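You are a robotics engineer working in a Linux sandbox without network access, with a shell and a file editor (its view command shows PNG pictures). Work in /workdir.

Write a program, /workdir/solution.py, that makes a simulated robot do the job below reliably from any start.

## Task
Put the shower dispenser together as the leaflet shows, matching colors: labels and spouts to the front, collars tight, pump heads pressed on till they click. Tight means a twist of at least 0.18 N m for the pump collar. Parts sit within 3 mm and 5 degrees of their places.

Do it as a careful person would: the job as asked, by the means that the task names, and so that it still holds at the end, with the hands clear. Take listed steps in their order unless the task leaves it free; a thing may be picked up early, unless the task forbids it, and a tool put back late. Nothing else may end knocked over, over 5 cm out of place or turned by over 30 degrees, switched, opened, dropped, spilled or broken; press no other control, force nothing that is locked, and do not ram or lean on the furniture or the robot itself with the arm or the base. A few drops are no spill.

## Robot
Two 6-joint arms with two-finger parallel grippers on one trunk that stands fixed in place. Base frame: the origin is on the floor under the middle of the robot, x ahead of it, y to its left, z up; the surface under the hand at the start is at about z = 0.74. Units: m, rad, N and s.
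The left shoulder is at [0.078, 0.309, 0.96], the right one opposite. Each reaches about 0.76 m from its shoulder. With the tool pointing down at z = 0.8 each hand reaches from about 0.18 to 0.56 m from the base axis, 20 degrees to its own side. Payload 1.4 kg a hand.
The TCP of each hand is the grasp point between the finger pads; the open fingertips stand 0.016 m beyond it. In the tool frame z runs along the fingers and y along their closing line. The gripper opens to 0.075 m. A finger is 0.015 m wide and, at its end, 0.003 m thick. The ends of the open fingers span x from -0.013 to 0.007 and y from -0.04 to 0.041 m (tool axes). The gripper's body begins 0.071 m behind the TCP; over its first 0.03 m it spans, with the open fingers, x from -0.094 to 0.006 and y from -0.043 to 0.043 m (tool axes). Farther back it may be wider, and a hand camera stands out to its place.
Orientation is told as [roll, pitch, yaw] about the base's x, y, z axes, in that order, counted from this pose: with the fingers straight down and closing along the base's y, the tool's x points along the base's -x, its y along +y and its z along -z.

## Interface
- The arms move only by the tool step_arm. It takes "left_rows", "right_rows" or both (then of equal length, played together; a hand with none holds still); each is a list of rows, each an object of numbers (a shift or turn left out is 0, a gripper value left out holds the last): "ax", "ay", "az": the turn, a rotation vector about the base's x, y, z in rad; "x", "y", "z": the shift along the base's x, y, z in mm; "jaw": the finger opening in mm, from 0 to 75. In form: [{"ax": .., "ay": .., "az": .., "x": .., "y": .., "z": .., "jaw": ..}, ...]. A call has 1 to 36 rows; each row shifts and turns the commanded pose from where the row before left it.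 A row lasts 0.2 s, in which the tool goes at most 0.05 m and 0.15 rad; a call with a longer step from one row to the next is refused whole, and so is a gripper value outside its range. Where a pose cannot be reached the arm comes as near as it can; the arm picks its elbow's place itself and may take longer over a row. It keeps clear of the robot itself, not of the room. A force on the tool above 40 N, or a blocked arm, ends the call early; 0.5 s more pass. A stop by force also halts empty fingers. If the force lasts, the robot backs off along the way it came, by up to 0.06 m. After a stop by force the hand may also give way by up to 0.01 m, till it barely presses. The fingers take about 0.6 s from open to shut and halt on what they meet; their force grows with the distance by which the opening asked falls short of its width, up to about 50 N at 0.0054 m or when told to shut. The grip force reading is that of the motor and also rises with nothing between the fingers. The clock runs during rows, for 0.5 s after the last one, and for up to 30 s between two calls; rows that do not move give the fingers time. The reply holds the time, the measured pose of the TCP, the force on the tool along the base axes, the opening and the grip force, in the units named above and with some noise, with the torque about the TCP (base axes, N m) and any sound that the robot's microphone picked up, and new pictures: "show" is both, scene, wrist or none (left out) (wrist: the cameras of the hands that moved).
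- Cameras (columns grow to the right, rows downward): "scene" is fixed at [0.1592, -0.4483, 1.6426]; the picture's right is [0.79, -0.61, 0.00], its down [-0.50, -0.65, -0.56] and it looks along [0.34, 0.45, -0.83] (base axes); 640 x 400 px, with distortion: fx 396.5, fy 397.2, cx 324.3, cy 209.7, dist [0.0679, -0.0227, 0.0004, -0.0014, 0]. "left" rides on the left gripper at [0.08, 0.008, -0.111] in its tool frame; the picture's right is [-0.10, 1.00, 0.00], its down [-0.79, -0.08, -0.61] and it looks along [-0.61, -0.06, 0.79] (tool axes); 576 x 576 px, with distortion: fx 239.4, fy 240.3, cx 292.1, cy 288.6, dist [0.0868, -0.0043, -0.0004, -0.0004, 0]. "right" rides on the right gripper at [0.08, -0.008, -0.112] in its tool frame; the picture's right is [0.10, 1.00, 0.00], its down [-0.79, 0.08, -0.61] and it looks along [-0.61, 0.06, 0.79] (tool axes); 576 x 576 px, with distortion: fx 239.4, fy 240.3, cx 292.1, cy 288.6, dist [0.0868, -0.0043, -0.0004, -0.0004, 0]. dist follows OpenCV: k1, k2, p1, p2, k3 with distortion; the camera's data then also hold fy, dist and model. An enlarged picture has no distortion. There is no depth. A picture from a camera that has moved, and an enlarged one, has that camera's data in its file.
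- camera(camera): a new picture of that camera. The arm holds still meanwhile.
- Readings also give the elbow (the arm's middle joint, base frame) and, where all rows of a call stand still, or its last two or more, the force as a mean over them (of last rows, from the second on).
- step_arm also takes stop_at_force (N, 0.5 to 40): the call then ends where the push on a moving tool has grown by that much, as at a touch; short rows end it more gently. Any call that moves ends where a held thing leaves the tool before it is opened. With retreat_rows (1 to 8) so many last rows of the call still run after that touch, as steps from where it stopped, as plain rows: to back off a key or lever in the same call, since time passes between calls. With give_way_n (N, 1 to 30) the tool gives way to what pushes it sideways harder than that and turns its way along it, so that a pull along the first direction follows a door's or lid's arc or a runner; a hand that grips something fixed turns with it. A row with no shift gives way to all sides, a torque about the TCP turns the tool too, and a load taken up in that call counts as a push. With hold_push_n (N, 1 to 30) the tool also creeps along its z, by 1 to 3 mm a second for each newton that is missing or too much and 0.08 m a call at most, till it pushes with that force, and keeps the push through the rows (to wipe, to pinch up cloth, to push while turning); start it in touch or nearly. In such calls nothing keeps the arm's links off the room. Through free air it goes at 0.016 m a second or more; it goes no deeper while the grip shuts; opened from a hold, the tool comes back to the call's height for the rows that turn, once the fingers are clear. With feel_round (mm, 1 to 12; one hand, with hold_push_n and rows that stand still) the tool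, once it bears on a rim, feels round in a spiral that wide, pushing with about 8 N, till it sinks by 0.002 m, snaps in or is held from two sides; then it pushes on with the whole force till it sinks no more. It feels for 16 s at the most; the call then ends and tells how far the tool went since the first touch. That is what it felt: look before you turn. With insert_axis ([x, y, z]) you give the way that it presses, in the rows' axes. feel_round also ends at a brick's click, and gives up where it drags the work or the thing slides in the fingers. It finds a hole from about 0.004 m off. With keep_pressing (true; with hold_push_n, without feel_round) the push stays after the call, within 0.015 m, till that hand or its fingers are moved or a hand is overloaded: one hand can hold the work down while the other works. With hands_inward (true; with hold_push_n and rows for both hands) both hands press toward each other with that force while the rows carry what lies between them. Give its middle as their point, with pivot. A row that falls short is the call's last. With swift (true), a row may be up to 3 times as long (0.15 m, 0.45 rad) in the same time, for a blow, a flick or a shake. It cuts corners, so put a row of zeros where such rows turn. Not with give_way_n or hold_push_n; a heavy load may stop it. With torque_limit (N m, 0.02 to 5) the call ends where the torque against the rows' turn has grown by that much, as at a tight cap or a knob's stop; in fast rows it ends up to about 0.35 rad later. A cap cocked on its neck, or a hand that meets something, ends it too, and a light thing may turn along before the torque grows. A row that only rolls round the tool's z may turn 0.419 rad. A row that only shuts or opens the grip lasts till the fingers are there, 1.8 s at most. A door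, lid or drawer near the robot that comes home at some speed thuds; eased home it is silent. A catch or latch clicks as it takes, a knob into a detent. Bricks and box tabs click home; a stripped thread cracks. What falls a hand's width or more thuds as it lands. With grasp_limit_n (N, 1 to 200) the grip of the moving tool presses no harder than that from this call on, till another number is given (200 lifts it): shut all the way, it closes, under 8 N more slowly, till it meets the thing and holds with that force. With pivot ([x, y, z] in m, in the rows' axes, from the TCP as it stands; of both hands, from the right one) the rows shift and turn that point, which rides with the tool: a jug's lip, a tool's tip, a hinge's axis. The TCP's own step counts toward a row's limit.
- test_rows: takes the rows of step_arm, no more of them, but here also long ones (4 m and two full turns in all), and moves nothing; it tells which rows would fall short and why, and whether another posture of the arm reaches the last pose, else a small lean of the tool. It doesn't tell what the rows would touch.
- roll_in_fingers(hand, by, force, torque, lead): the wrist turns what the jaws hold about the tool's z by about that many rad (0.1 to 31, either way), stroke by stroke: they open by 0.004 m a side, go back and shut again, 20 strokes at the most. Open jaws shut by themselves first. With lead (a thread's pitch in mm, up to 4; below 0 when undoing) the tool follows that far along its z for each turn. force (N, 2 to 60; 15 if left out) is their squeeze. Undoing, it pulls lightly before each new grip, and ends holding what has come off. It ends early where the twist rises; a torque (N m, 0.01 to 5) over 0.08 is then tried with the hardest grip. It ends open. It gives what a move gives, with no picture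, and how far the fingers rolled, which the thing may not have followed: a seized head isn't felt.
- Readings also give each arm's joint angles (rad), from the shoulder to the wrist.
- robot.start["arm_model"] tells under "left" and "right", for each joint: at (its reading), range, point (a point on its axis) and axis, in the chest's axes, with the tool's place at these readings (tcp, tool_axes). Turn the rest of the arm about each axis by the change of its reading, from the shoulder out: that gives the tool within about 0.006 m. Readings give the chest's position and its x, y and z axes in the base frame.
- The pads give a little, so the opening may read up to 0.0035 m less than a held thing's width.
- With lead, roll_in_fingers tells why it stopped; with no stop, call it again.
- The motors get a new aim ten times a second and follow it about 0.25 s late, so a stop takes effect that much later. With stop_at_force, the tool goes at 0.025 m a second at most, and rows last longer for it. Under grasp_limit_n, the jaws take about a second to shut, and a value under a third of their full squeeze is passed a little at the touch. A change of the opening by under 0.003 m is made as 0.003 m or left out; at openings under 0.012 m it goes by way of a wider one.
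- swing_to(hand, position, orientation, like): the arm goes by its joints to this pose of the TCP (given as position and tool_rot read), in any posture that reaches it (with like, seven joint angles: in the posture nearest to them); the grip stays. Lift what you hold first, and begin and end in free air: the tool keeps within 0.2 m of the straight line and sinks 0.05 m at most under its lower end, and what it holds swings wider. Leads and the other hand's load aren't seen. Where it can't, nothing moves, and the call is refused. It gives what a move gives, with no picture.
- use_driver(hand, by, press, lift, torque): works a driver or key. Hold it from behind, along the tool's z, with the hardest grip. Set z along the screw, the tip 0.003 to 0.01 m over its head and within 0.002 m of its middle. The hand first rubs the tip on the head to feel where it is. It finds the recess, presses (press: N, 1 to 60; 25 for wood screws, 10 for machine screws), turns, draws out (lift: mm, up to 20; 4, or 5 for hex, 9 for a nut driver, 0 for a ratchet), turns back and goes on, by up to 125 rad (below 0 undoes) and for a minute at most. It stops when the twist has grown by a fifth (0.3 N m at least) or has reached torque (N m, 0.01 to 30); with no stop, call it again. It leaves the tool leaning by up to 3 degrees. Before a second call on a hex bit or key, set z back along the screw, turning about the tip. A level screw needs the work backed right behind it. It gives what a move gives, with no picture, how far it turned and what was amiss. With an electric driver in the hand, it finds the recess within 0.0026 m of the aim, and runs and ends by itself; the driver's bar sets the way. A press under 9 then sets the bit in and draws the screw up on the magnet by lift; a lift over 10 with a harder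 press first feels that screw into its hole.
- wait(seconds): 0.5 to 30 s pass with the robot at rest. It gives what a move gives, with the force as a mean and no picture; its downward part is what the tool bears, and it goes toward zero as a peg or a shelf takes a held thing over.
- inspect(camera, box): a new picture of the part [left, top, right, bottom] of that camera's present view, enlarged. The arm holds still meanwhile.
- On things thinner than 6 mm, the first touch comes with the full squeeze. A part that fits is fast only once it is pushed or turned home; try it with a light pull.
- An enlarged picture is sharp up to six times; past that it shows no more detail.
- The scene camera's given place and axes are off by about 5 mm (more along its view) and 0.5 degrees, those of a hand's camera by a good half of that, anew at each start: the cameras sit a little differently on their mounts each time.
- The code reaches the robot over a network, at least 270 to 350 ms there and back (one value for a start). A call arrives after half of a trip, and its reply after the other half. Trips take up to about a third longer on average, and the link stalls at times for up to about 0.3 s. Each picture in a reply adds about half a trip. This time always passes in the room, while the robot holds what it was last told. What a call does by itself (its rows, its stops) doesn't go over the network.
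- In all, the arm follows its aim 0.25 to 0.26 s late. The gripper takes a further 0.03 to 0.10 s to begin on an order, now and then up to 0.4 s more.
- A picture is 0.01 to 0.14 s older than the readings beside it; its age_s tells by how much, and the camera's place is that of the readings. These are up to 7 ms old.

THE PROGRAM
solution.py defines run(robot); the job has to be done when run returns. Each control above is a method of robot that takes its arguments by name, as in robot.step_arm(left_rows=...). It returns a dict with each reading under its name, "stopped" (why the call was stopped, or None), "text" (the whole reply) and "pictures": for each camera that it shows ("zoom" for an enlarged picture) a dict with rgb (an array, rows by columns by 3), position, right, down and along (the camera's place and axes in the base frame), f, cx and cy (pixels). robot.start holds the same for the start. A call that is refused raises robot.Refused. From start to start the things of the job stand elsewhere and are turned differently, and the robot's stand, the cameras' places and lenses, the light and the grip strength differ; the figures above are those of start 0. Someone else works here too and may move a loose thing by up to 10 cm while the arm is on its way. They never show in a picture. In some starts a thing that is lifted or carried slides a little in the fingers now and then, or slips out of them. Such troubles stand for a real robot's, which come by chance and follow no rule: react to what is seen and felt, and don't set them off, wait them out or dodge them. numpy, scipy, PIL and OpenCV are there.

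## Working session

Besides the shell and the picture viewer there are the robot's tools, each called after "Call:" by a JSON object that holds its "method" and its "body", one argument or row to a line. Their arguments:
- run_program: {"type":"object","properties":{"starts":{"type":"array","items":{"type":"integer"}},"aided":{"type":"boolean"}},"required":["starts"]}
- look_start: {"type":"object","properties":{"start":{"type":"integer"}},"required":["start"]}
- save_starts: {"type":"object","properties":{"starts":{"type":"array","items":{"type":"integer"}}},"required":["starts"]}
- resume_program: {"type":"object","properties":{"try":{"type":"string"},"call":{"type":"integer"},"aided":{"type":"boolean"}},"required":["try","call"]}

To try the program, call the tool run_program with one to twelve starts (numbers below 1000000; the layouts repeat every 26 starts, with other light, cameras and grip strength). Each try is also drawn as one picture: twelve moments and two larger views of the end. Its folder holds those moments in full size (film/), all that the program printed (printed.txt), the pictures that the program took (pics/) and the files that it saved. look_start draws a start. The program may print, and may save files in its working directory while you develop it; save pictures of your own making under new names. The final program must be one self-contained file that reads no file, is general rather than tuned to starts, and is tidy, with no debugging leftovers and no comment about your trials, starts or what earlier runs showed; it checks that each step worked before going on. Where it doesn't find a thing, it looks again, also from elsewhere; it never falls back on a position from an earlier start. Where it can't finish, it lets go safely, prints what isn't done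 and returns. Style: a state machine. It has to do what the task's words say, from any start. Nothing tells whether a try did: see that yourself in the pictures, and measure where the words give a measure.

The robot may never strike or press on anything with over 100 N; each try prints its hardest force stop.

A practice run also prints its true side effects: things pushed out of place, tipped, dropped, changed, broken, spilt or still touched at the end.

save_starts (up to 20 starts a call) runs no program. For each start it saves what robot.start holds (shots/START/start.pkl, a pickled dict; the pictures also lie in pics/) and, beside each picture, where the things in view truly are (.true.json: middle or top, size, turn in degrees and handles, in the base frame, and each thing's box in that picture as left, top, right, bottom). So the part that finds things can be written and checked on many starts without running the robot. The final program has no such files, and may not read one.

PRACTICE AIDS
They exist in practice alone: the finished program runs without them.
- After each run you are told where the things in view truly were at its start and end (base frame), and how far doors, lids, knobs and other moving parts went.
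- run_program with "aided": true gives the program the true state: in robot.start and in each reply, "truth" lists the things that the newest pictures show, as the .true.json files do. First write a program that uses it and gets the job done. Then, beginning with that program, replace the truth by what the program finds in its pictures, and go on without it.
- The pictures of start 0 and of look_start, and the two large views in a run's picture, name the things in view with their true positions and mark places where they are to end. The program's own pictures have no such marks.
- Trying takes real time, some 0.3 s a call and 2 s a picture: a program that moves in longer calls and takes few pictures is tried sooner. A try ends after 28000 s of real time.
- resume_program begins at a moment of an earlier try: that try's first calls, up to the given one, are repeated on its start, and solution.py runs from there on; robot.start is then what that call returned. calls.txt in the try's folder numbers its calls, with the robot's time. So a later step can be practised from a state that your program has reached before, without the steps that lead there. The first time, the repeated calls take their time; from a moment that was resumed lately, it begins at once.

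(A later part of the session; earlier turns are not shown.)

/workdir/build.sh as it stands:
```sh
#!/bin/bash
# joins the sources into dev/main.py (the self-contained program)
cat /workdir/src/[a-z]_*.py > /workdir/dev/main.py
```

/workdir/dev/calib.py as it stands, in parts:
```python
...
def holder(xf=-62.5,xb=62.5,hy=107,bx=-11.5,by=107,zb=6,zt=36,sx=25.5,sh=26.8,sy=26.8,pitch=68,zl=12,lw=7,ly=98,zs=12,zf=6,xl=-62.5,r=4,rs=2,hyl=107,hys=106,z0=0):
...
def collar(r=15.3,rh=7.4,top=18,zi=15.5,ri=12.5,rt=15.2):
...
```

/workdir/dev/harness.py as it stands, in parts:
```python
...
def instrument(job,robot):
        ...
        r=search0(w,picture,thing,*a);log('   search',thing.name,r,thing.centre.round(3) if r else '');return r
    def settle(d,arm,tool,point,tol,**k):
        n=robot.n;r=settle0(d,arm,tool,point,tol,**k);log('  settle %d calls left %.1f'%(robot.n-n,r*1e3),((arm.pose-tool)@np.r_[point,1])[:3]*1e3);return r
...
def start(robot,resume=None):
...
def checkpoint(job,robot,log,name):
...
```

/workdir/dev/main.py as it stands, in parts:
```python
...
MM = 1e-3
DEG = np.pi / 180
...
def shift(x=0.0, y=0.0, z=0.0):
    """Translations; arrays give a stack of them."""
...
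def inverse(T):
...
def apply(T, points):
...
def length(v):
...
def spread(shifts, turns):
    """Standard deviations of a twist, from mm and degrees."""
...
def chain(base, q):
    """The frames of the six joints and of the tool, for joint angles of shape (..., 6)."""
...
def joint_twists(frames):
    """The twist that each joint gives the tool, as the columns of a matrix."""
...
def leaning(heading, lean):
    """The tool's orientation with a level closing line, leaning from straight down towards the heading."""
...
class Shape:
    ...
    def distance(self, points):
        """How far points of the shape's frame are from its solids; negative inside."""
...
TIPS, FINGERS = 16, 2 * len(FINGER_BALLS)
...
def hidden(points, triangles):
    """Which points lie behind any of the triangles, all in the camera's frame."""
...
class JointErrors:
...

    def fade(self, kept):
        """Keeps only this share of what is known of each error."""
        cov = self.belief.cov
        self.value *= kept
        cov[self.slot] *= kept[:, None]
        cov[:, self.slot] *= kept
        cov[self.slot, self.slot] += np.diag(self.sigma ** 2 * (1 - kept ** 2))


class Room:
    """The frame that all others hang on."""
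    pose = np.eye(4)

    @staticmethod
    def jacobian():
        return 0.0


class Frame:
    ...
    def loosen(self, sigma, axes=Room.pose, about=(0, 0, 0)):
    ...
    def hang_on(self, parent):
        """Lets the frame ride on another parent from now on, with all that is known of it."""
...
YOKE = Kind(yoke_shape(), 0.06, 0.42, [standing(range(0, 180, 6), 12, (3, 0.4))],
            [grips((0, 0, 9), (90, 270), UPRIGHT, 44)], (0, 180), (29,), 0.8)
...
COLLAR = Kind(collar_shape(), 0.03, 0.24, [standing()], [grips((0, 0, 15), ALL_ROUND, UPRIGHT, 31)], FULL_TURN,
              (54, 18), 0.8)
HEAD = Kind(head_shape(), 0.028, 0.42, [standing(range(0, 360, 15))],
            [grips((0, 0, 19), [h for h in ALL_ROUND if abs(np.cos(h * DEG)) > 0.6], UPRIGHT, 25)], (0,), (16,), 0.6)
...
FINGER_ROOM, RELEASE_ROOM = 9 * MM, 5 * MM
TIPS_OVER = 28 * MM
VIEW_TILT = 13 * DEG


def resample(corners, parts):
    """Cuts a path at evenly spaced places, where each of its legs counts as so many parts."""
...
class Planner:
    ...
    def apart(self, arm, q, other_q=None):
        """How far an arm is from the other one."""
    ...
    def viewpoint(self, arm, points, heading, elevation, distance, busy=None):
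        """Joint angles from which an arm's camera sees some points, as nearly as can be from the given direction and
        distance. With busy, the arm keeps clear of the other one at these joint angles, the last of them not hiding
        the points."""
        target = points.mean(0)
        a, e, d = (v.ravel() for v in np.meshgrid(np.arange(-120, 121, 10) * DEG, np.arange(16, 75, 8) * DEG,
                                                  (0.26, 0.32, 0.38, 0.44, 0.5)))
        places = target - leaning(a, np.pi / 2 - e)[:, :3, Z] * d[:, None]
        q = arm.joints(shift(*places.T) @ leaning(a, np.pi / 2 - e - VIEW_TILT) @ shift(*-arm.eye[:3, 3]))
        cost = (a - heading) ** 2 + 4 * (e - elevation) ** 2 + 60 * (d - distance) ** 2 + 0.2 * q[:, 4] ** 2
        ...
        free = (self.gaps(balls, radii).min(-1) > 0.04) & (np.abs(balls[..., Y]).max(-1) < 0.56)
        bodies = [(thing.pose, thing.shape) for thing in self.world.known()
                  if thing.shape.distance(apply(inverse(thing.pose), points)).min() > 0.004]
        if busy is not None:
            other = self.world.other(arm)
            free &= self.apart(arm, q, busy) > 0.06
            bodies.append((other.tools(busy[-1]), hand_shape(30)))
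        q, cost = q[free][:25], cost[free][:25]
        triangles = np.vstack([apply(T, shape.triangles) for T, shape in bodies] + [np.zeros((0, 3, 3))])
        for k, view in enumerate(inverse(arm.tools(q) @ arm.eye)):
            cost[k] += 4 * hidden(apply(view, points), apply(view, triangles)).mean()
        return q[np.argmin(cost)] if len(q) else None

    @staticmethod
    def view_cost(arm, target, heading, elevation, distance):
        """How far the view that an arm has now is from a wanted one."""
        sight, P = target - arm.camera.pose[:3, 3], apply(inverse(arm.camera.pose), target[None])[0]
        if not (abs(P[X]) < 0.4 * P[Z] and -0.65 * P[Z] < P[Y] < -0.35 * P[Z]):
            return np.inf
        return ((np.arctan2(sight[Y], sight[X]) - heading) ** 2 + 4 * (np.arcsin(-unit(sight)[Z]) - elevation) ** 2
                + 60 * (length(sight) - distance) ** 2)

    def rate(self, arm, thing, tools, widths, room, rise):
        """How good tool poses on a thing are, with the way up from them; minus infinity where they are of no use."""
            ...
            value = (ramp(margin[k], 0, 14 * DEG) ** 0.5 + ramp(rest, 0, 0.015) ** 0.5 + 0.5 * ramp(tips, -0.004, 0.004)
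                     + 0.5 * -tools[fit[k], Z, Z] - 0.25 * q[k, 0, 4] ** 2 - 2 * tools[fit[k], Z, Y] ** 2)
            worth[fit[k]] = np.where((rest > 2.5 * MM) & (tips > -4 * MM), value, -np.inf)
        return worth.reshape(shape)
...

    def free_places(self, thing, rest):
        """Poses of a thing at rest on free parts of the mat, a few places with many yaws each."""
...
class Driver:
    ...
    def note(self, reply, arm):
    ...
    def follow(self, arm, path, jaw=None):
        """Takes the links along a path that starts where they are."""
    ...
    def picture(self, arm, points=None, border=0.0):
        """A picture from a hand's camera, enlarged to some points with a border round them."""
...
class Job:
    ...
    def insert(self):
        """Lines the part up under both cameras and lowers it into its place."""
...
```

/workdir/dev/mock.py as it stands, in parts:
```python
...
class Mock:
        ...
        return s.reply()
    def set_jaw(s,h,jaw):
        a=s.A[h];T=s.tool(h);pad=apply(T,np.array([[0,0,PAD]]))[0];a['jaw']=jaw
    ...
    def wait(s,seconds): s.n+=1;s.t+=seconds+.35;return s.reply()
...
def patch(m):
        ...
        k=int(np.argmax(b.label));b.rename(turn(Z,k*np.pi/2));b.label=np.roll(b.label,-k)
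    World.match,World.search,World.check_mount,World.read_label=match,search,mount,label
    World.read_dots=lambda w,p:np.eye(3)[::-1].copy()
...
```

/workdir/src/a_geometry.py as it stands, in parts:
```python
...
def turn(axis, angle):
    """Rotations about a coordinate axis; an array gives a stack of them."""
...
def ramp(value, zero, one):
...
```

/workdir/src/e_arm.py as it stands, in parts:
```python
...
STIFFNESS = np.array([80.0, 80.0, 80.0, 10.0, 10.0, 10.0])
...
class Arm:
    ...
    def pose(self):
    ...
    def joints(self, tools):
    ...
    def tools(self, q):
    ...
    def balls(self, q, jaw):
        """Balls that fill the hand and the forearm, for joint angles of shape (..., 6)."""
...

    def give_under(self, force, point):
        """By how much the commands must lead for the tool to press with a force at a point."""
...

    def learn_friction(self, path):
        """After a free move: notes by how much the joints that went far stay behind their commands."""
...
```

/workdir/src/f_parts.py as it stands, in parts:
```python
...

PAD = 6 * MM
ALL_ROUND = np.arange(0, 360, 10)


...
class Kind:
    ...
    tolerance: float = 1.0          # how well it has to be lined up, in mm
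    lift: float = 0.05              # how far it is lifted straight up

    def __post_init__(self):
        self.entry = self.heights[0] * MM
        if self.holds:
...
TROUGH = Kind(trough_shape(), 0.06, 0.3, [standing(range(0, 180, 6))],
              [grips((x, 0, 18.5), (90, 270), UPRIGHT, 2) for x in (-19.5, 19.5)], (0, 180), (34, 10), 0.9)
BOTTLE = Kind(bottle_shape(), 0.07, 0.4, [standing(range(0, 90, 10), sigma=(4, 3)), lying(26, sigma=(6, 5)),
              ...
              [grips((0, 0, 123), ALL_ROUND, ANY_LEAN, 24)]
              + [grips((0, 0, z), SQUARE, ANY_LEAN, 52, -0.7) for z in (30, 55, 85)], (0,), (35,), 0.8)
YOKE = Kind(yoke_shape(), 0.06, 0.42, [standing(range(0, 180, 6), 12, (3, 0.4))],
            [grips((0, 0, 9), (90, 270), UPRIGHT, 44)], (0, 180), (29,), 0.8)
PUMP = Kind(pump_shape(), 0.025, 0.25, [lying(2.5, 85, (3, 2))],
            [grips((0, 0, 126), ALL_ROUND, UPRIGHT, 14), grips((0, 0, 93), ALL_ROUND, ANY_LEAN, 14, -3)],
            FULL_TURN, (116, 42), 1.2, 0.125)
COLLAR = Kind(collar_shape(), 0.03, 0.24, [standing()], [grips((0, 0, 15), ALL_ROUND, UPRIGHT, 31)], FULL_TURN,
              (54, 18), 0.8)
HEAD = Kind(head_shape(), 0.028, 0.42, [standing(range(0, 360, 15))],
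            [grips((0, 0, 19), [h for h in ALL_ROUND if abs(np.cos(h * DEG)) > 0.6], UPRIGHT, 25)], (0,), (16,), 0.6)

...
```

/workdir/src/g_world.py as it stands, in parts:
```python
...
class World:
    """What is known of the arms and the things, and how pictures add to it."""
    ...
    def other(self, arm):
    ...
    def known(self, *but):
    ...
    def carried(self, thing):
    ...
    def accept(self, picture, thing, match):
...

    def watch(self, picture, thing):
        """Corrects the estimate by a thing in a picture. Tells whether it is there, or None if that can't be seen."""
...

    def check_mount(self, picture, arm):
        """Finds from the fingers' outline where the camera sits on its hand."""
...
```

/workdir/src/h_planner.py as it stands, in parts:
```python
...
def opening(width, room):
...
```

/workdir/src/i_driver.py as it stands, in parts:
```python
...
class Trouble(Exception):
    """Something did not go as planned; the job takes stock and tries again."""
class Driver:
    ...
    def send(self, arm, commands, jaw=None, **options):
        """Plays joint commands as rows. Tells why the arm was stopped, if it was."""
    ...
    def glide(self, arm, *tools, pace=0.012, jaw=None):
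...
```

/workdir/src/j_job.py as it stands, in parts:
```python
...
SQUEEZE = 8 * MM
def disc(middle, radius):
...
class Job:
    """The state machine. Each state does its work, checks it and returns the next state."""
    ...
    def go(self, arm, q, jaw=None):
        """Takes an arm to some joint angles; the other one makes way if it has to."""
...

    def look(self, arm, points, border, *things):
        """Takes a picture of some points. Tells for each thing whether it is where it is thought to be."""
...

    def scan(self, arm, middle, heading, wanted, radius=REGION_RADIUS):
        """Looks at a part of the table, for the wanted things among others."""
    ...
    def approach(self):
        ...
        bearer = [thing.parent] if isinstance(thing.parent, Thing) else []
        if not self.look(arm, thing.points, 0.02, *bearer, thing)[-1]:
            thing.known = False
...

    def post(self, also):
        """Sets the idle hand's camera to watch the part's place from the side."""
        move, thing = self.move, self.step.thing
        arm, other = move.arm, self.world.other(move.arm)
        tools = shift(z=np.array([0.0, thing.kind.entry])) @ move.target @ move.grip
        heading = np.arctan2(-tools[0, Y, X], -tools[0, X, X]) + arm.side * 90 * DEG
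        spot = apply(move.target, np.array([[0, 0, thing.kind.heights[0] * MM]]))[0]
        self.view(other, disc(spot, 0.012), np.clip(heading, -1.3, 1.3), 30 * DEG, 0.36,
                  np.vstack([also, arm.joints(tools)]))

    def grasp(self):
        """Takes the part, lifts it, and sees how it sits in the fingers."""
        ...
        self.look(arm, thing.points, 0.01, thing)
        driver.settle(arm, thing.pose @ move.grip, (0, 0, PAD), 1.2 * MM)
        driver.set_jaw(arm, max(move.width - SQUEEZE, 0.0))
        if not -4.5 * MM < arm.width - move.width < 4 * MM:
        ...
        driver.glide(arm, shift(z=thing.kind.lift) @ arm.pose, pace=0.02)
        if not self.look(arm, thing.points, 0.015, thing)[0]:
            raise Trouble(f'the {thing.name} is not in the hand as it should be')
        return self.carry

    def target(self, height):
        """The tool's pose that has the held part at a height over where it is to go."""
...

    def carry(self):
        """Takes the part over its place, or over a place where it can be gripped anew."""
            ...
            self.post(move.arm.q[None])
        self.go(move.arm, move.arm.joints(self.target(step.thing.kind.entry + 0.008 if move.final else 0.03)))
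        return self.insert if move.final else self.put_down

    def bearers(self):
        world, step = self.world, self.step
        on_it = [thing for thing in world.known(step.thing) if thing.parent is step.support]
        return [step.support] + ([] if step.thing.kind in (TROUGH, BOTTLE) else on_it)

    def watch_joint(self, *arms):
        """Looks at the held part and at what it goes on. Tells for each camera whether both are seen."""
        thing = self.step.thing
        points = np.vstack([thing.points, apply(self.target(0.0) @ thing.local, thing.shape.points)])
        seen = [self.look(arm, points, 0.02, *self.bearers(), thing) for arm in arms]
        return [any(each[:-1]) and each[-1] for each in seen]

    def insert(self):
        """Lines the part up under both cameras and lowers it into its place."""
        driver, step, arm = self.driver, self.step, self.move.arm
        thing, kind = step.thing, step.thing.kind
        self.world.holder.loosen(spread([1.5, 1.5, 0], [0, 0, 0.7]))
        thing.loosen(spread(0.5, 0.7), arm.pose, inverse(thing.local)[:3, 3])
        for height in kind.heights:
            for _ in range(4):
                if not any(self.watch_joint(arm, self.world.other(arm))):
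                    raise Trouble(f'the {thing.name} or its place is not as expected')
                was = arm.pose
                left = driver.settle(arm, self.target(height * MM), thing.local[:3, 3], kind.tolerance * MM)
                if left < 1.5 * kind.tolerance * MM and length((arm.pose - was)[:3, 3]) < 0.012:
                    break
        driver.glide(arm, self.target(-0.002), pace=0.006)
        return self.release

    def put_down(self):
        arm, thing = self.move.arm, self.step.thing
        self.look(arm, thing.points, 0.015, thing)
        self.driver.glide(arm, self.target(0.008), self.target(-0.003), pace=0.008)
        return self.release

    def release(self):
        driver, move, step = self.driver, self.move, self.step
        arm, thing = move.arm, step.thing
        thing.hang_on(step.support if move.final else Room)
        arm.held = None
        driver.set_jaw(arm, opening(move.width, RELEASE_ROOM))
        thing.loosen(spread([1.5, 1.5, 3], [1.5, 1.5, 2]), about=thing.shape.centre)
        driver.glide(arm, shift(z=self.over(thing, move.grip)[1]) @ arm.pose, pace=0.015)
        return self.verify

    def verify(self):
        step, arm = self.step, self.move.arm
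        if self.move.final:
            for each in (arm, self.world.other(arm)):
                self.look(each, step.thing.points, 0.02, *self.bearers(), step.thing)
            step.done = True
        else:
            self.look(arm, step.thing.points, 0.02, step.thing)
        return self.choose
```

```bash
cd /workdir; python3 - <<'E'
def sub(f,a,b,c=1):
    s=open(f).read();assert a in s,(f,a);open(f,'w').write(s.replace(a,b,c))
def cut(f,a,b,new):
    s=open(f).read();i=s.index(a);j=s.index(b,i) if b else len(s);open(f,'w').write(s[:i]+new+s[j:])
f='src/e_arm.py'
cut(f,"    def give_under","    def learn_friction",'''    def give_under(self, q, force, point):
        """By how much the commands must lead at some joint angles for the tool to press with a force at a point."""
        return np.r_[force, np.cross(point, force)] @ joint_twists(chain(self.base.pose, q)) / STIFFNESS

''')
f='src/d_belief.py'
sub(f,'''    def fade(self, kept):''','''    def loosen(self, times):
        self.belief.cov[self.slot, self.slot] += np.diag((times * self.sigma) ** 2)

    def fade(self, kept):''')
f='src/f_parts.py'
sub(f,"    lift: float = 0.05              # how far it is lifted straight up\n","    lift: float = 0.05              # how far it is lifted straight up\n    aside: float = 0.0              # how far it keeps to the front till it is nearly down, in mm\n")
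sub(f,"(0, 180), (34, 10), 0.9)","(0, 180), (31,), 1.2, aside=4.5)")
sub(f,"(0,), (35,), 0.8)","(0,), (31,), 0.9)")
sub(f,"(0, 180), (29,), 0.8)","(0, 180), (26,), 0.9)")
sub(f,"FULL_TURN, (116, 42), 1.2, 0.125)","FULL_TURN, (112, 42), 1.4, 0.125)")
sub(f,"(54, 18), 0.8)","(52, 16), 0.9)")
sub(f,"(0,), (16,), 0.6)","(0,), (13,), 0.7)")
sub(f,"self.entry = self.heights[0] * MM","self.entry = self.heights[0] * MM + STAIRS[0]")
sub(f,"PAD = 6 * MM\n","PAD = 6 * MM\nSTAIRS = np.array([12, 7, 3, 0, 0, 0]) * MM\n")
f='src/g_world.py'
cut(f,"    def watch(self","    def check_mount",'''    def watch(self, picture, thing, insist=False):
        """Corrects the estimate by a thing in a picture. Tells whether it is there, or None if that can't be seen.
        To insist is to allow that the thing has slid or that the arms are farther off than they use to be."""
        match, needed = self.match(picture, thing), thing.kind.support
        if insist and match.support < needed + 0.15:
            cov = self.belief.cov.copy()
            self.doubt(thing)
            wider = self.match(picture, thing)
            if wider.points >= 20 and wider.support > max(needed + 0.04, match.support + 0.08):
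                match = wider
            else:
                self.belief.cov = cov
        if match.points < 20:
            return None
        if match.support > needed:
            self.accept(picture, thing, match)
        return bool(match.support > needed)

    def doubt(self, thing):
        while isinstance(thing.parent, Thing):
            thing = thing.parent
        if self.carried(thing):
            pads = apply(inverse(thing.local), np.array([[0, 0, PAD]]))[0]
            thing.loosen(spread([4, 0.5, 4], [2, 9, 2]), thing.parent.pose, pads)
        else:
            thing.loosen(spread([5, 5, 0.1], [0.05, 0.05, 3]), about=thing.shape.centre)
        for arm in self.arms:
            arm.posture.loosen(2)

''')
f='src/h_planner.py'
cut(f,"        bodies = [(thing.pose, thing.shape) for thing in self.world.known()\n","    @staticmethod\n    def view_cost",'''        if busy is not None:
            free &= self.apart(arm, q, busy) > 0.06
        q, cost = q[free][:40], cost[free][:40]
        cameras = arm.tools(q) @ arm.eye
        triangles = np.vstack([apply(thing.pose, thing.shape.triangles) for thing in self.world.known()
                               if thing.shape.distance(apply(inverse(thing.pose), points)).min() > 0.004]
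                              + [np.zeros((0, 3, 3))])
        for k, view in enumerate(inverse(cameras)):
            lost = hidden(apply(view, points), apply(view, triangles))
            if busy is not None:
                centres, radii = self.world.other(arm).balls(busy[-1], 0.03)
                rays, centres = apply(view, points), apply(view, centres)
                nearest = np.clip(rays @ centres.T / length(rays)[:, None] ** 2, 0, 1)[..., None] * rays[:, None]
                lost |= (length(nearest - centres) < radii)[:, TIPS:].any(1)
            cost[k] += 5 * lost.mean()
        return q[np.argmin(cost)] if len(q) else None

''')
sub(f,"- 0.25 * q[k, 0, 4] ** 2 - 2 * tools[fit[k], Z, Y] ** 2)","- 0.25 * q[k, 0, 4] ** 2 - 2 * tools[fit[k], Z, Y] ** 2\n                     - np.maximum(-tools[fit[k], Z, X] - 0.1, 0))")
sub(f,"    def free_places(",'''    def stroke(self, collar, width):
        """The arm, and its grips one after the other, that turn a seated collar farthest clockwise."""
        best = (-np.inf, None, None)
        for arm in self.world.arms:
            toward = collar.pose[:3, 3] - arm.base.pose[:3, 3]
            headings = np.arctan2(toward[Y], toward[X]) - np.arange(-170, 171, 5) * DEG
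            for lean in np.arange(0, 71, 7) * DEG:
                turns = leaning(headings, lean) @ shift(z=-PAD)
                worth = self.rate(arm, collar, shift(*collar.pose[:3, 3] + [0, 0, COLLAR_PADS]) @ turns, width,
                                  RELEASE_ROOM, 0.03)
                ends = np.nonzero(np.diff(np.r_[0, worth > 1.2, 0]))[0].reshape(-1, 2)
                for first, last in ends:
                    value = (last - first) * 5 * DEG - lean
                    best = max(best, (value, arm, turns[first:last]), key=lambda way: way[0])
        return best[1:]

    def free_places(''')
sub(f,"VIEW_TILT = 13 * DEG\n","VIEW_TILT = 13 * DEG\nCOLLAR_PADS = 14 * MM\n")
E
python3 - <<'E'
import sys;sys.path.insert(0,'/workdir/dev')
from main import *
print(leaning(0,0.5).round(2))
E
```

```text
[[-0.88  0.    0.48  0.  ]
 [ 0.    1.    0.    0.  ]
 [-0.48  0.   -0.88  0.  ]
 [ 0.    0.    0.    1.  ]]
```

```bash
cd /workdir; sed -i 's/- np.maximum(-tools\[fit\[k\], Z, X\] - 0.1, 0))/- np.maximum(tools[fit[k], Z, X] - 0.1, 0))/' src/h_planner.py
python3 - <<'E'
def sub(f,a,b,c=1):
    s=open(f).read();assert a in s,(f,a);open(f,'w').write(s.replace(a,b,c))
def cut(f,a,b,new):
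    s=open(f).read();i=s.index(a);j=s.index(b,i) if b else len(s);open(f,'w').write(s[:i]+new+s[j:])
f='src/i_driver.py'
cut(f,"    def settle(","    def set_jaw",'''    def settle(self, arm, tool, point, tolerance, tries=3):
        """Brings the tool to a pose in small steps, till a point of the tool's frame is there."""
        for k in range(tries):
            miss = (arm.pose - tool) @ np.r_[point, 1]
            if max(length(miss[:2]), 0.6 * abs(miss[Z])) < tolerance * (1 + 0.2 * k):
                break
            self.glide(arm, tool)

    def bear(self, arm, path, forces, point, **options):
        """Takes the links along a path while the tool presses down at a point, with a force for each row."""
        commands = arm.commands(path)[-len(path) + 1:]
        give = [arm.give_under(q, np.array([0.0, 0.0, -force]), point) for q, force in zip(path[1:], forces)]
        return self.send(arm, commands + give, **options)

''')
f='src/j_job.py'
cut(f,"    def look(self","    def scan(",'''    def look(self, arm, points, border, *things, insist=()):
        """Takes a picture of some points. Tells for each thing whether it is where it is thought to be."""
        picture = self.driver.picture(arm, points, border)
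        return [self.world.watch(picture, thing, thing in insist) for thing in things]

''')
sub(f,"self.look(arm, thing.points, 0.02, *bearer, thing)[-1]","self.look(arm, thing.points, 0.02, *bearer, thing, insist=[*bearer, thing][:1])[-1]")
cut(f,"    def post(","    def grasp(",'''    def post(self, also):
        """Sets the idle hand's camera to watch the part's place from its own side."""
        move, thing = self.move, self.step.thing
        arm, other = move.arm, self.world.other(move.arm)
        over = shift(z=np.array([0.0, thing.kind.entry, thing.kind.heights[-1] * MM])) @ move.target
        points = np.vstack([apply(over[-1], thing.shape.points), disc(over[-1, :3, 3], 0.012)])
        self.view(other, points, arm.side * 55 * DEG, 30 * DEG, 0.34, np.vstack([also, arm.joints(over @ move.grip)]))

''')
sub(f,"driver.settle(arm, thing.pose @ move.grip, (0, 0, PAD), 1.2 * MM)","driver.settle(arm, thing.pose @ move.grip, (0, 0, PAD), 1.5 * MM)")
sub(f,"driver.set_jaw(arm, max(move.width - SQUEEZE, 0.0))","driver.set_jaw(arm, max(move.width - SQUEEZE, 0.0))")
sub(f,"if not self.look(arm, thing.points, 0.015, thing)[0]:\n            raise","if not self.look(arm, thing.points, 0.015, thing, insist=[thing])[0]:\n            raise")
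cut(f,"    def target(","    def carry(",'''    def place(self, height):
        """The pose of the held part at a height over where it is to go."""
        move, step = self.move, self.step
        if not move.final:
            return shift(z=height) @ move.target
        aside = shift(-step.thing.kind.aside * MM * ramp(height, 6 * MM, 11 * MM), 0, height)
        return step.goal @ aside @ turn(Z, np.arctan2(*(inverse(step.goal) @ move.target)[[Y, X], X]))

    def target(self, height):
        return self.place(height) @ inverse(self.step.thing.local)

    def miss(self):
        """How far the held part is beside its way down, and how high it is over its place."""
        thing = self.step.thing
        height = (inverse(self.place(0.0)) @ thing.pose)[Z, 3]
        foot = thing.shape.points[thing.shape.points[:, Z] < MM]
        return length((apply(thing.pose, foot) - apply(self.place(height), foot))[:, :2]).mean(), height

''')
sub(f,"self.target(step.thing.kind.entry + 0.008 if move.final else 0.03)","self.target(step.thing.kind.entry + 0.005 if move.final else 0.03)")
cut(f,"    def bearers(","    def put_down(",'''    def bearers(self):
        """What the part goes on, and what else tells where that is."""
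        world, step = self.world, self.step
        if step.thing.kind is YOKE:
            return [world.holder] + world.bottles
        return [step.support] + [thing for thing in world.known(step.thing) if thing.parent is step.support
                                 and step.support is not world.holder]

    def watch_joint(self):
        """Looks at the held part and at what it goes on with both cameras, and sees that both are there."""
        arm, thing, bearers = self.move.arm, self.step.thing, self.bearers()
        points = np.vstack([thing.points, apply(self.place(0.0), thing.shape.points)])
        own = self.look(arm, points, 0.02, thing, *bearers, insist=[thing])
        other = self.look(self.world.other(arm), points, 0.02, *bearers, thing, insist=[bearers[0], thing])
        if not (own[0] or other[-1]):
            raise Trouble(f'the {thing.name} is not in the hand as it should be')
        if not any(own[1:] + other[:-1]):
            raise Trouble(f'the {bearers[0].name} is not where it was')

    def insert(self):
        """Lines the part up under both cameras, going down step by step, and lowers it into its place."""
        driver, arm, thing = self.driver, self.move.arm, self.step.thing
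        kind = thing.kind
        self.world.holder.loosen(spread([1.5, 1.5, 0], [0, 0, 0.7]))
        thing.loosen(spread(0.5, 0.7), arm.pose, inverse(thing.local)[:3, 3])
        for height in kind.heights:
            if self.miss()[1] > height * MM + 2 * STAIRS[0]:
                driver.glide(arm, self.target(height * MM + STAIRS[0]))
            for k, stair in enumerate(STAIRS[1:]):
                if k < 2 or k == 3:
                    self.watch_joint()
                beside, over = self.miss()
                if k and beside < kind.tolerance * MM * (0.8 + 0.2 * k) or beside < 0.5 * kind.tolerance * MM:
                    break
                driver.glide(arm, self.target(height * MM + stair))
        return self.lower

    def lower(self):
        driver, arm, thing = self.driver, self.move.arm, self.step.thing
        last = thing.kind.heights[-1] * MM
        for height in (last - 0.016, -0.002) if last > 0.02 else (-0.002,):
            way = [h for h in (0.011, 0.006) if thing.kind.aside and height < h]
            driver.glide(arm, *map(self.target, way + [height]), pace=0.007)
            if self.miss()[1] > height + 0.007:
                raise Trouble(f'the {thing.name} does not go down into its place')
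        return self.release

''')
cut(f,"    def release(",None,'''    def release(self):
        driver, move, step = self.driver, self.move, self.step
        arm, thing = move.arm, step.thing
        height = self.miss()[1]
        thing.hang_on(step.support if move.final else Room)
        arm.held = None
        driver.set_jaw(arm, opening(move.width, RELEASE_ROOM))
        thing.local = inverse(thing.parent.pose) @ shift(z=-height) @ thing.pose
        thing.loosen(spread([1.5, 1.5, 2], [1.5, 1.5, 2]), about=thing.shape.centre)
        driver.glide(arm, shift(z=self.over(thing, move.grip)[1]) @ arm.pose, pace=0.015)
        return self.verify

    def verify(self):
        step, arm = self.step, self.move.arm
        if self.move.final:
            for each in (arm, self.world.other(arm)):
                self.look(each, step.thing.points, 0.02, *self.bearers(), step.thing)
            step.done = True
        else:
            self.look(arm, step.thing.points, 0.02, step.thing)
        return self.choose
''')
f='dev/harness.py'
cut(f,"    def settle(d,arm","    World.match,World.search",'''    miss0=Job.miss
    def miss(j):
        r=miss0(j);log('  miss %.1f h %.1f'%(r[0]*1e3,r[1]*1e3),(inverse(j.place(r[1]))@j.step.thing.pose)[:2,3]*1e3);return r
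    def settle(d,arm,tool,point,tol,**k):
        n=robot.n;settle0(d,arm,tool,point,tol,**k);log('  settle %d calls'%(robot.n-n),((arm.pose-tool)@np.r_[point,1])[:3]*1e3)
    Job.miss=miss
''')
E
./build.sh; timeout 550 python3 dev/mock.py 2 6
```

```text
2 [0.45 0.13] placed 8  t=315 cpu=8 pics=95 trL0 boL23 boL15 boL15 yoL24 puL55 puR54 puR48  ['carry: no free way for the left arm']
3 [0.5  0.03] placed 3 LABEL t=136 cpu=4 pics=41 trL12 boL38 boL37  ['grasp: out of the reach of the left arm']
4 [0.5  0.08] placed 8  t=412 cpu=31 pics=117 trL0 boL37 boL15* boL0* boL30 boL7* boL22 yoL54 puR66 puR60 puR48  ['carry: no free way for the left arm']
5 [ 0.45 -0.02] placed 14  t=557 cpu=19 pics=172 trL6 boL38 boL30 boL22 yoR36 puR48 puR42 puR36 coR36 coR30 coR24 heL0* heR24 heR30 heL30  
```

```bash
cd /workdir; cat > solution.py <<'E'
import sys,os;sys.path.insert(0,'/workdir/dev')
from harness import *
START=int(os.getcwd().split('start')[-1])
def tr(robot,key,near):
    c=[t for t in robot.last.get('truth',[]) if key in t['name']]
    return min(c,key=lambda t:length(np.array(t['centre'])-near)) if c else None
def status(job,robot,log,arm,key,near,tag):
    r=job.driver.reply;t=tr(robot,key,near);h=arm.name
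    extra=[l for l in r['text'].split('\n') if not l.startswith(('left','right','chest','time_s'))]
    log(tag,'head %.1f z %.1f'%(np.degrees(np.arctan2(-arm.pose[0,1],arm.pose[1,1])),arm.pose[2,3]*1e3),'lead',np.degrees(arm.command-arm.link),'F',r[h+'_contact_force'],'T',r[h+'_torque'],'w %.1f g %.0f'%(arm.width*1e3,r[h+'_grasp_force']),t and (t['centre'],t['yaw'],t['tilt']),r['stopped'],extra)
    return t
def screw(job,robot,log,collar):
    d,pl,w=job.driver,job.planner,job.world
    arm,turns=pl.stroke(collar,.031);other=w.other(arm)
    def tools(): return shift(*collar.pose[:3,3]+[0,0,COLLAR_PADS])@turns
    log('stroke',arm.name,len(turns)*5,'lean',np.degrees(np.arccos(-turns[0,2,2])))
    job.view(other,collar.points,arm.side*55*DEG,30*DEG,.34,arm.joints(tools()[::3]))
    job.go(arm,arm.joints(shift(z=.035)@tools()[0]),.043)
    for a in (arm,other): job.look(a,collar.points,.03,collar.parent,collar)
    d.glide(arm,tools()[0]);job.look(other,collar.points,.03,collar.parent,collar);d.settle(arm,tools()[0],(0,0,PAD),.0015)
    c=collar.centre;tight=False
    for s in range(12):
        d.set_jaw(arm,0.,grasp_limit_n=15);t0=status(job,robot,log,arm,'collar',c,f'S{s} shut')
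        T=tools();k=0
        while k<len(T)-1 and not tight:
            path=np.vstack([arm.q,arm.joints(T[k+1:k+9])]);k+=len(path)-1
            d.bear(arm,path,[4.]*len(path),c);t=status(job,robot,log,arm,'collar',c,f'S{s} {k*5}')
            if t and t0 and s and len(path)>5:
                went=(t0['yaw']-t['yaw']+20)%90-20
                if went<0.4*5*(len(path)-1) and job.prev_ok: tight=True
                job.prev_ok=went>0.7*5*(len(path)-1)
            t0=t
        d.set_jaw(arm,.043)
        d.follow(arm,np.vstack([arm.q,arm.joints(T[:k][::-1])]))
        job.look(other,collar.points,.03,collar.parent,collar);log('collar at',(inverse(collar.parent.pose)@collar.pose)[:3,3]*1e3)
        if tight: break
    checkpoint(job,robot,log,'choose')
    d.set_jaw(arm,0.,grasp_limit_n=200);status(job,robot,log,arm,'collar',c,'hard shut')
    T=tools();q=arm.joints(T);fine=resample(q,np.full(len(q)-1,2))
    for k in range(1,min(len(fine),30 if START==30 else 12)):
        cm=fine[k]-arm.errors+np.where(fine[k]>fine[k-1],arm.lead[1],arm.lead[0])+arm.give_under(fine[k],np.array([0,0,-10.]),c)
        d.send(arm,cm[None]);status(job,robot,log,arm,'collar',c,f'H {k*2.5}')
        if START!=30 and abs(d.reply[arm.name+'_torque'][2])>.5: break
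    d.glide(arm,arm.pose);d.set_jaw(arm,.043);d.glide(arm,shift(z=.04)@arm.pose)
    for a in (arm,other): job.look(a,collar.points,.03,w.holder,collar.parent,collar)
    log('collar at',(inverse(collar.parent.pose)@collar.pose)[:3,3]*1e3)
def press(job,robot,log):
    d,arm,th=job.driver,job.move.arm,job.step.thing;c=th.centre;key=th.tint+' pump'
    for h in (.008,.004):
        d.glide(arm,job.target(h),pace=.004);job.miss();status(job,robot,log,arm,key,c,f'P h{h}')
    for f in (3,6,10,14,18,22,27,32):
        path=np.array([arm.q,arm.joints(job.target(job.miss()[1]-.001))])
        d.bear(arm,path,[f],th.centre);d.note(robot.wait(seconds=.5),arm) if 0 else 0;job.miss();status(job,robot,log,arm,key,c,f'P {f}')
        if 'click' in d.reply['text']: break
    d.glide(arm,arm.pose);job.miss();job.watch_joint();job.miss()
    return job.release
def run(robot):
    robot,job,state,log=start(robot);job.prev_ok=False
    while state:
        checkpoint(job,robot,log,state.__name__);name=state.__name__
        try:
            if name=='lower' and job.step.thing.kind is HEAD: state=press(job,robot,log)
            elif name=='lower' and job.step.thing.kind is COLLAR:
                for h in (.010,.004,-.002): job.driver.glide(job.move.arm,job.target(h),pace=.005);job.miss();status(job,robot,log,job.move.arm,'collar',job.step.thing.centre,'C')
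                job.watch_joint();job.miss();state=job.release
            else: state=state()
            if name=='survey':
                p=job.world.bottles[1];S=job.stages
                job.stages=(S[:3] if START==36 else [[s for s in S[1] if s.thing is p]])+[[s for s in st if s.support is p] for st in S[3:]]
            if name=='verify' and job.step.done:
                s=job.step;D=inverse(s.place)@s.thing.local;print(s.thing.name,(D[:3,3]*1e3).round(1),'%.1f'%np.degrees(np.arccos(min(1,D[2,2]))),end='; ')
                if s.thing.kind is COLLAR: screw(job,robot,log,s.thing)
        except Trouble as t:
            print('TROUBLE',robot.n,t);log('TROUBLE',t);break
E
cat > t5.py <<'E'
import sys,os;sys.path.insert(0,'/workdir/dev')
os.makedirs('/tmp/x_start36',exist_ok=True);os.chdir('/tmp/x_start36')
import mock
from harness import *
m=mock.Mock(5,lie=False);mock.patch(m)
r0=m.reply
def reply(*a):
    d=r0(*a);d['left_grasp_force']=d['right_grasp_force']=0;return d
m.reply=reply
sys.path.insert(0,'/workdir');import solution
solution.run(m);print(m.t,m.hits)
E
python3 t5.py; grep -E "stroke|TROU" /tmp/x_start36/log.txt; tail -5 /tmp/x_start36/log.txt
```

```text
trough [-0.1  0.  -0. ] 0.1; orange bottle [-0.  -0.1  0. ] 0.1; purple bottle [-0.3 -0.  -0.3] 0.3; teal bottle [ 0.5  0.4 -0.2] 0.3; yoke [ 0.  -0.  -0.1] 0.1; pump 2 [-0.3 -0.4 -0.1] 0.2; collar 2 [ 0.1 -0.  -0.2] 0.1; purple head [-75.6 -51.9   0. ] 11.2; 576.699999999997 {('right', 'pump 2'): (-20, 342), ('right', 'rack'): (-5, 303), ('right', 'yoke'): (-18, 342), ('right', 'purple bottle'): (-35, 343), ('right', 'orange bottle'): (-23, 315), ('right', 'teal bottle'): (-1, 342), ('right', 'table'): (-246, 345), ('right', 'holder'): (-40, 345), ('right', 'collar 2'): (-17, 344), ('right', 'trough'):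 (-42, 344), ('right', 'purple head'): (-13, 350)}
198 273 stroke right 145 lean 49.000000000000014
352 574    see purple bottle 0.70/148 d=0.3 0.2deg
352 574    see pump 2 0.70/196 d=0.3 0.5deg
352 574    see collar 2 0.10/176 d=0.0 0.0deg
352 574    see purple head 0.10/368 d=0.0 0.0deg
352 574 == choose purple head right lean 19 head 51  cpu 12
```

```bash
cd /workdir; sed -i 's/^        d.set_jaw(arm,.043)$/        d.glide(arm,arm.pose);d.set_jaw(arm,.043)/' solution.py; python3 t5.py | cut -c1-300
```

```text
trough [-0.1  0.  -0. ] 0.1; orange bottle [-0.  -0.1  0. ] 0.1; purple bottle [-0.3 -0.  -0.3] 0.3; teal bottle [ 0.5  0.4 -0.2] 0.3; yoke [ 0.  -0.  -0.1] 0.1; pump 2 [-0.3 -0.4 -0.1] 0.2; collar 2 [ 0.1 -0.  -0.2] 0.1; purple head [-74.2 -55.5  -0. ] 11.6; 592.5499999999969 {('right', 'pump 2'): 
```

Call:
{"method": "run_program", "body": {
  "starts": [36,33,30],
  "aided": true
}}

```text
start 36: the program ran to its end; ended at 58 s after 40 calls; force stops 0; side effects: sd drip is still touched; picture: runs/013_start36/film.png
truly, at the start (base frame, m): square shampoo bottle middle [0.451, 0.162, 0.812], turned -85.0 degrees; dip tube pump middle [0.558, -0.23, 0.831], turned -90.0 degrees; square conditioner bottle middle [0.533, 0.304, 0.812], turned 44.0 degrees; dip tube pump middle [0.558, -0.28, 0.831], turned -90.0 degrees; square body wash bottle middle [0.549, 0.138, 0.812], turned 59.0 degrees; dip tube pump middle [0.558, -0.33, 0.831], turned -90.0 degrees; bamboo neck yoke middle [0.353, -0.275, 0.763], turned -90.0 degrees; long drip trough middle [0.368, -0.009, 0.755], turned -94.0 degrees; pump collar middle [0.453, -0.21, 0.757], turned -90.0 degrees; teal pump head middle [0.372, 0.308, 0.759], turned 135.0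 degrees; pump collar middle [0.453, -0.275, 0.757], turned -90.0 degrees; purple pump head middle [0.332, 0.151, 0.759], turned -110.0 degrees; pump collar middle [0.453, -0.34, 0.757], turned -90.0 degrees; orange pump head middle [0.331, 0.225, 0.759], turned -90.0 degrees
truly, at the end (base frame, m): square shampoo bottle middle [0.451, 0.162, 0.812], turned -85.0 degrees; dip tube pump middle [0.558, -0.23, 0.831], turned -90.0 degrees; square conditioner bottle middle [0.533, 0.304, 0.812], turned 44.0 degrees; dip tube pump middle [0.558, -0.28, 0.831], turned -90.0 degrees; square body wash bottle middle [0.549, 0.138, 0.812], turned 59.0 degrees; dip tube pump middle [0.558, -0.33, 0.831], turned -90.0 degrees; bamboo neck yoke middle [0.353, -0.275, 0.763], turned -90.0 degrees; long drip trough middle [0.459, -0.022, 0.769], turned -91.0 degrees; pump collar middle [0.453, -0.21, 0.757], turned -90.0 degrees; teal pump head middle [0.372, 0.308, 0.759], turned 135.0 degrees; pump collar middle [0.453, -0.275, 0.757], turned -90.0 degrees; purple pump head middle [0.332, 0.151, 0.759], turned -110.0 degrees; pump collar middle [0.453, -0.34, 0.757], turned -90.0 degrees; orange pump head middle [0.331, 0.225, 0.759], turned -90.0 degrees; dispenser board middle [0.448, -0.02, 0.803], turned -90.0 degrees; bamboo dispenser holder middle [0.493, -0.02, 0.766], turned -90.0 degrees
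TROUBLE 40 the trough does not go down into its place

start 33: the program ran to its end; ended at 45 s after 29 calls; force stops 0; side effects: sd bottle purple is still touched; picture: runs/013_start33/film.png
truly, at the start (base frame, m): square shampoo bottle middle [0.38, 0.159, 0.812], turned -104.0 degrees; dip tube pump middle [0.508, -0.23, 0.831], turned -90.0 degrees; square conditioner bottle middle [0.542, 0.267, 0.812], turned 58.0 degrees; dip tube pump middle [0.508, -0.28, 0.831], turned -90.0 degrees; square body wash bottle middle [0.538, 0.134, 0.812], turned -4.0 degrees; dip tube pump middle [0.508, -0.33, 0.831], turned -90.0 degrees; bamboo neck yoke middle [0.303, -0.275, 0.763], turned -90.0 degrees; long drip trough middle [0.258, 0.011, 0.755], turned 97.0 degrees; pump collar middle [0.396, -0.217, 0.757], turned -135.0 degrees; teal pump head middle [0.282, 0.296, 0.759], turned -75.0 degrees; pump collar middle [0.403, -0.275, 0.757], turned -90.0 degrees; purple pump head middle [0.282, 0.151, 0.759], turned -110.0 degrees; pump collar middle [0.403, -0.34, 0.757], turned -90.0 degrees; orange pump head middle [0.281, 0.225, 0.759], turned -90.0 degrees; dispenser board middle [0.398, -0.02, 0.803], turned -90.0 degrees; bamboo dispenser holder middle [0.443, -0.02, 0.766], turned -90.0 degrees
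truly, at the end (base frame, m): square shampoo bottle middle [0.38, 0.159, 0.812], turned -104.0 degrees; dip tube pump middle [0.508, -0.23, 0.831], turned -90.0 degrees; square conditioner bottle middle [0.539, 0.268, 0.856], turned 58.0 degrees; dip tube pump middle [0.508, -0.28, 0.831], turned -90.0 degrees; square body wash bottle middle [0.538, 0.134, 0.812], turned -4.0 degrees; dip tube pump middle [0.508, -0.33, 0.831], turned -90.0 degrees; long drip trough middle [0.258, 0.011, 0.755], turned 97.0 degrees; teal pump head middle [0.282, 0.296, 0.759], turned -75.0 degrees; purple pump head middle [0.282, 0.151, 0.759], turned -110.0 degrees; orange pump head middle [0.281, 0.225, 0.759], turned -90.0 degrees; lavender guest soap middle [0.667, 0.33, 0.759], turned -86.0 degrees; dispenser board middle [0.398, -0.02, 0.803], turned -90.0 degrees; bamboo dispenser holder middle [0.443, -0.02, 0.766], turned -90.0 degrees; lavender guest soap middle [0.733, 0.33, 0.759], turned -93.0 degrees; bamboo drain grid middle [0.7, 0.428, 0.759], turned -2.0 degrees; soap board middle [0.813, 0.38, 0.744], turned -90.0 degrees
TROUBLE 29 the purple bottle is not in the hand as it should be

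start 30: the program ran to its end; ended at 324 s after 210 calls; force stops 0; side effects: sd head purple is still touched; picture: runs/013_start30/film.png
truly, at the start (base frame, m): square shampoo bottle middle [0.495, 0.406, 0.812], turned -115.0 degrees; dip tube pump middle [0.608, -0.13, 0.831], turned -90.0 degrees; square conditioner bottle middle [0.622, 0.363, 0.812], turned -117.0 degrees; dip tube pump middle [0.608, -0.18, 0.831], turned -90.0 degrees; square body wash bottle middle [0.596, 0.253, 0.812], turned -86.0 degrees; dip tube pump middle [0.608, -0.23, 0.831], turned -90.0 degrees; bamboo neck yoke middle [0.403, -0.175, 0.763], turned -90.0 degrees; long drip trough middle [0.42, 0.106, 0.755], turned 106.0 degrees; pump collar middle [0.503, -0.11, 0.757], turned -90.0 degrees; teal pump head middle [0.382, 0.396, 0.759], turned -75.0 degrees; pump collar middle [0.503, -0.175, 0.757], turned -90.0 degrees; purple pump head middle [0.389, 0.256, 0.759], turned 24.0 degrees; pump collar middle [0.503, -0.24, 0.757], turned -90.0 degrees; orange pump head middle [0.381, 0.325, 0.759], turned -90.0 degrees; dispenser board middle [0.498, 0.08, 0.803], turned -90.0 degrees; bamboo dispenser holder middle [0.543, 0.08, 0.766], turned -90.0 degrees
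truly, at the end (base frame, m): square shampoo bottle middle [0.495, 0.406, 0.812], turned -115.0 degrees; dip tube pump middle [0.608, -0.13, 0.831], turned -90.0 degrees; square conditioner bottle middle [0.667, 0.063, 0.804], turned -100.0 degrees; dip tube pump middle [0.69, 0.059, 0.821], turned -76.0 degrees; square body wash bottle middle [0.596, 0.253, 0.812], turned -86.0 degrees; dip tube pump middle [0.608, -0.23, 0.831], turned -90.0 degrees; bamboo neck yoke middle [0.403, -0.175, 0.763], turned -90.0 degrees; long drip trough middle [0.416, 0.107, 0.755], turned 104.0 degrees; pump collar middle [0.503, -0.11, 0.757], turned -90.0 degrees; teal pump head middle [0.382, 0.396, 0.759], turned -75.0 degrees; pump collar middle [0.716, 0.053, 0.839], turned -105.0 degrees; purple pump head middle [0.388, 0.256, 0.808], turned 24.0 degrees; pump collar middle [0.503, -0.24, 0.757], turned -90.0 degrees; orange pump head middle [0.381, 0.325, 0.759], turned -90.0 degrees; dispenser board middle [0.498, 0.08, 0.803], turned -90.0 degrees; bamboo dispenser holder middle [0.541, 0.09, 0.766], turned -103.0 degrees
purple bottle [-0.2  0.4 -1.2] 0.1; pump 2 [-1.   0.   0.9] 0.4; collar 2 [0.3 0.8 0.8] 0.7; TROUBLE 210 the purple head is not in the hand as it should be
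```

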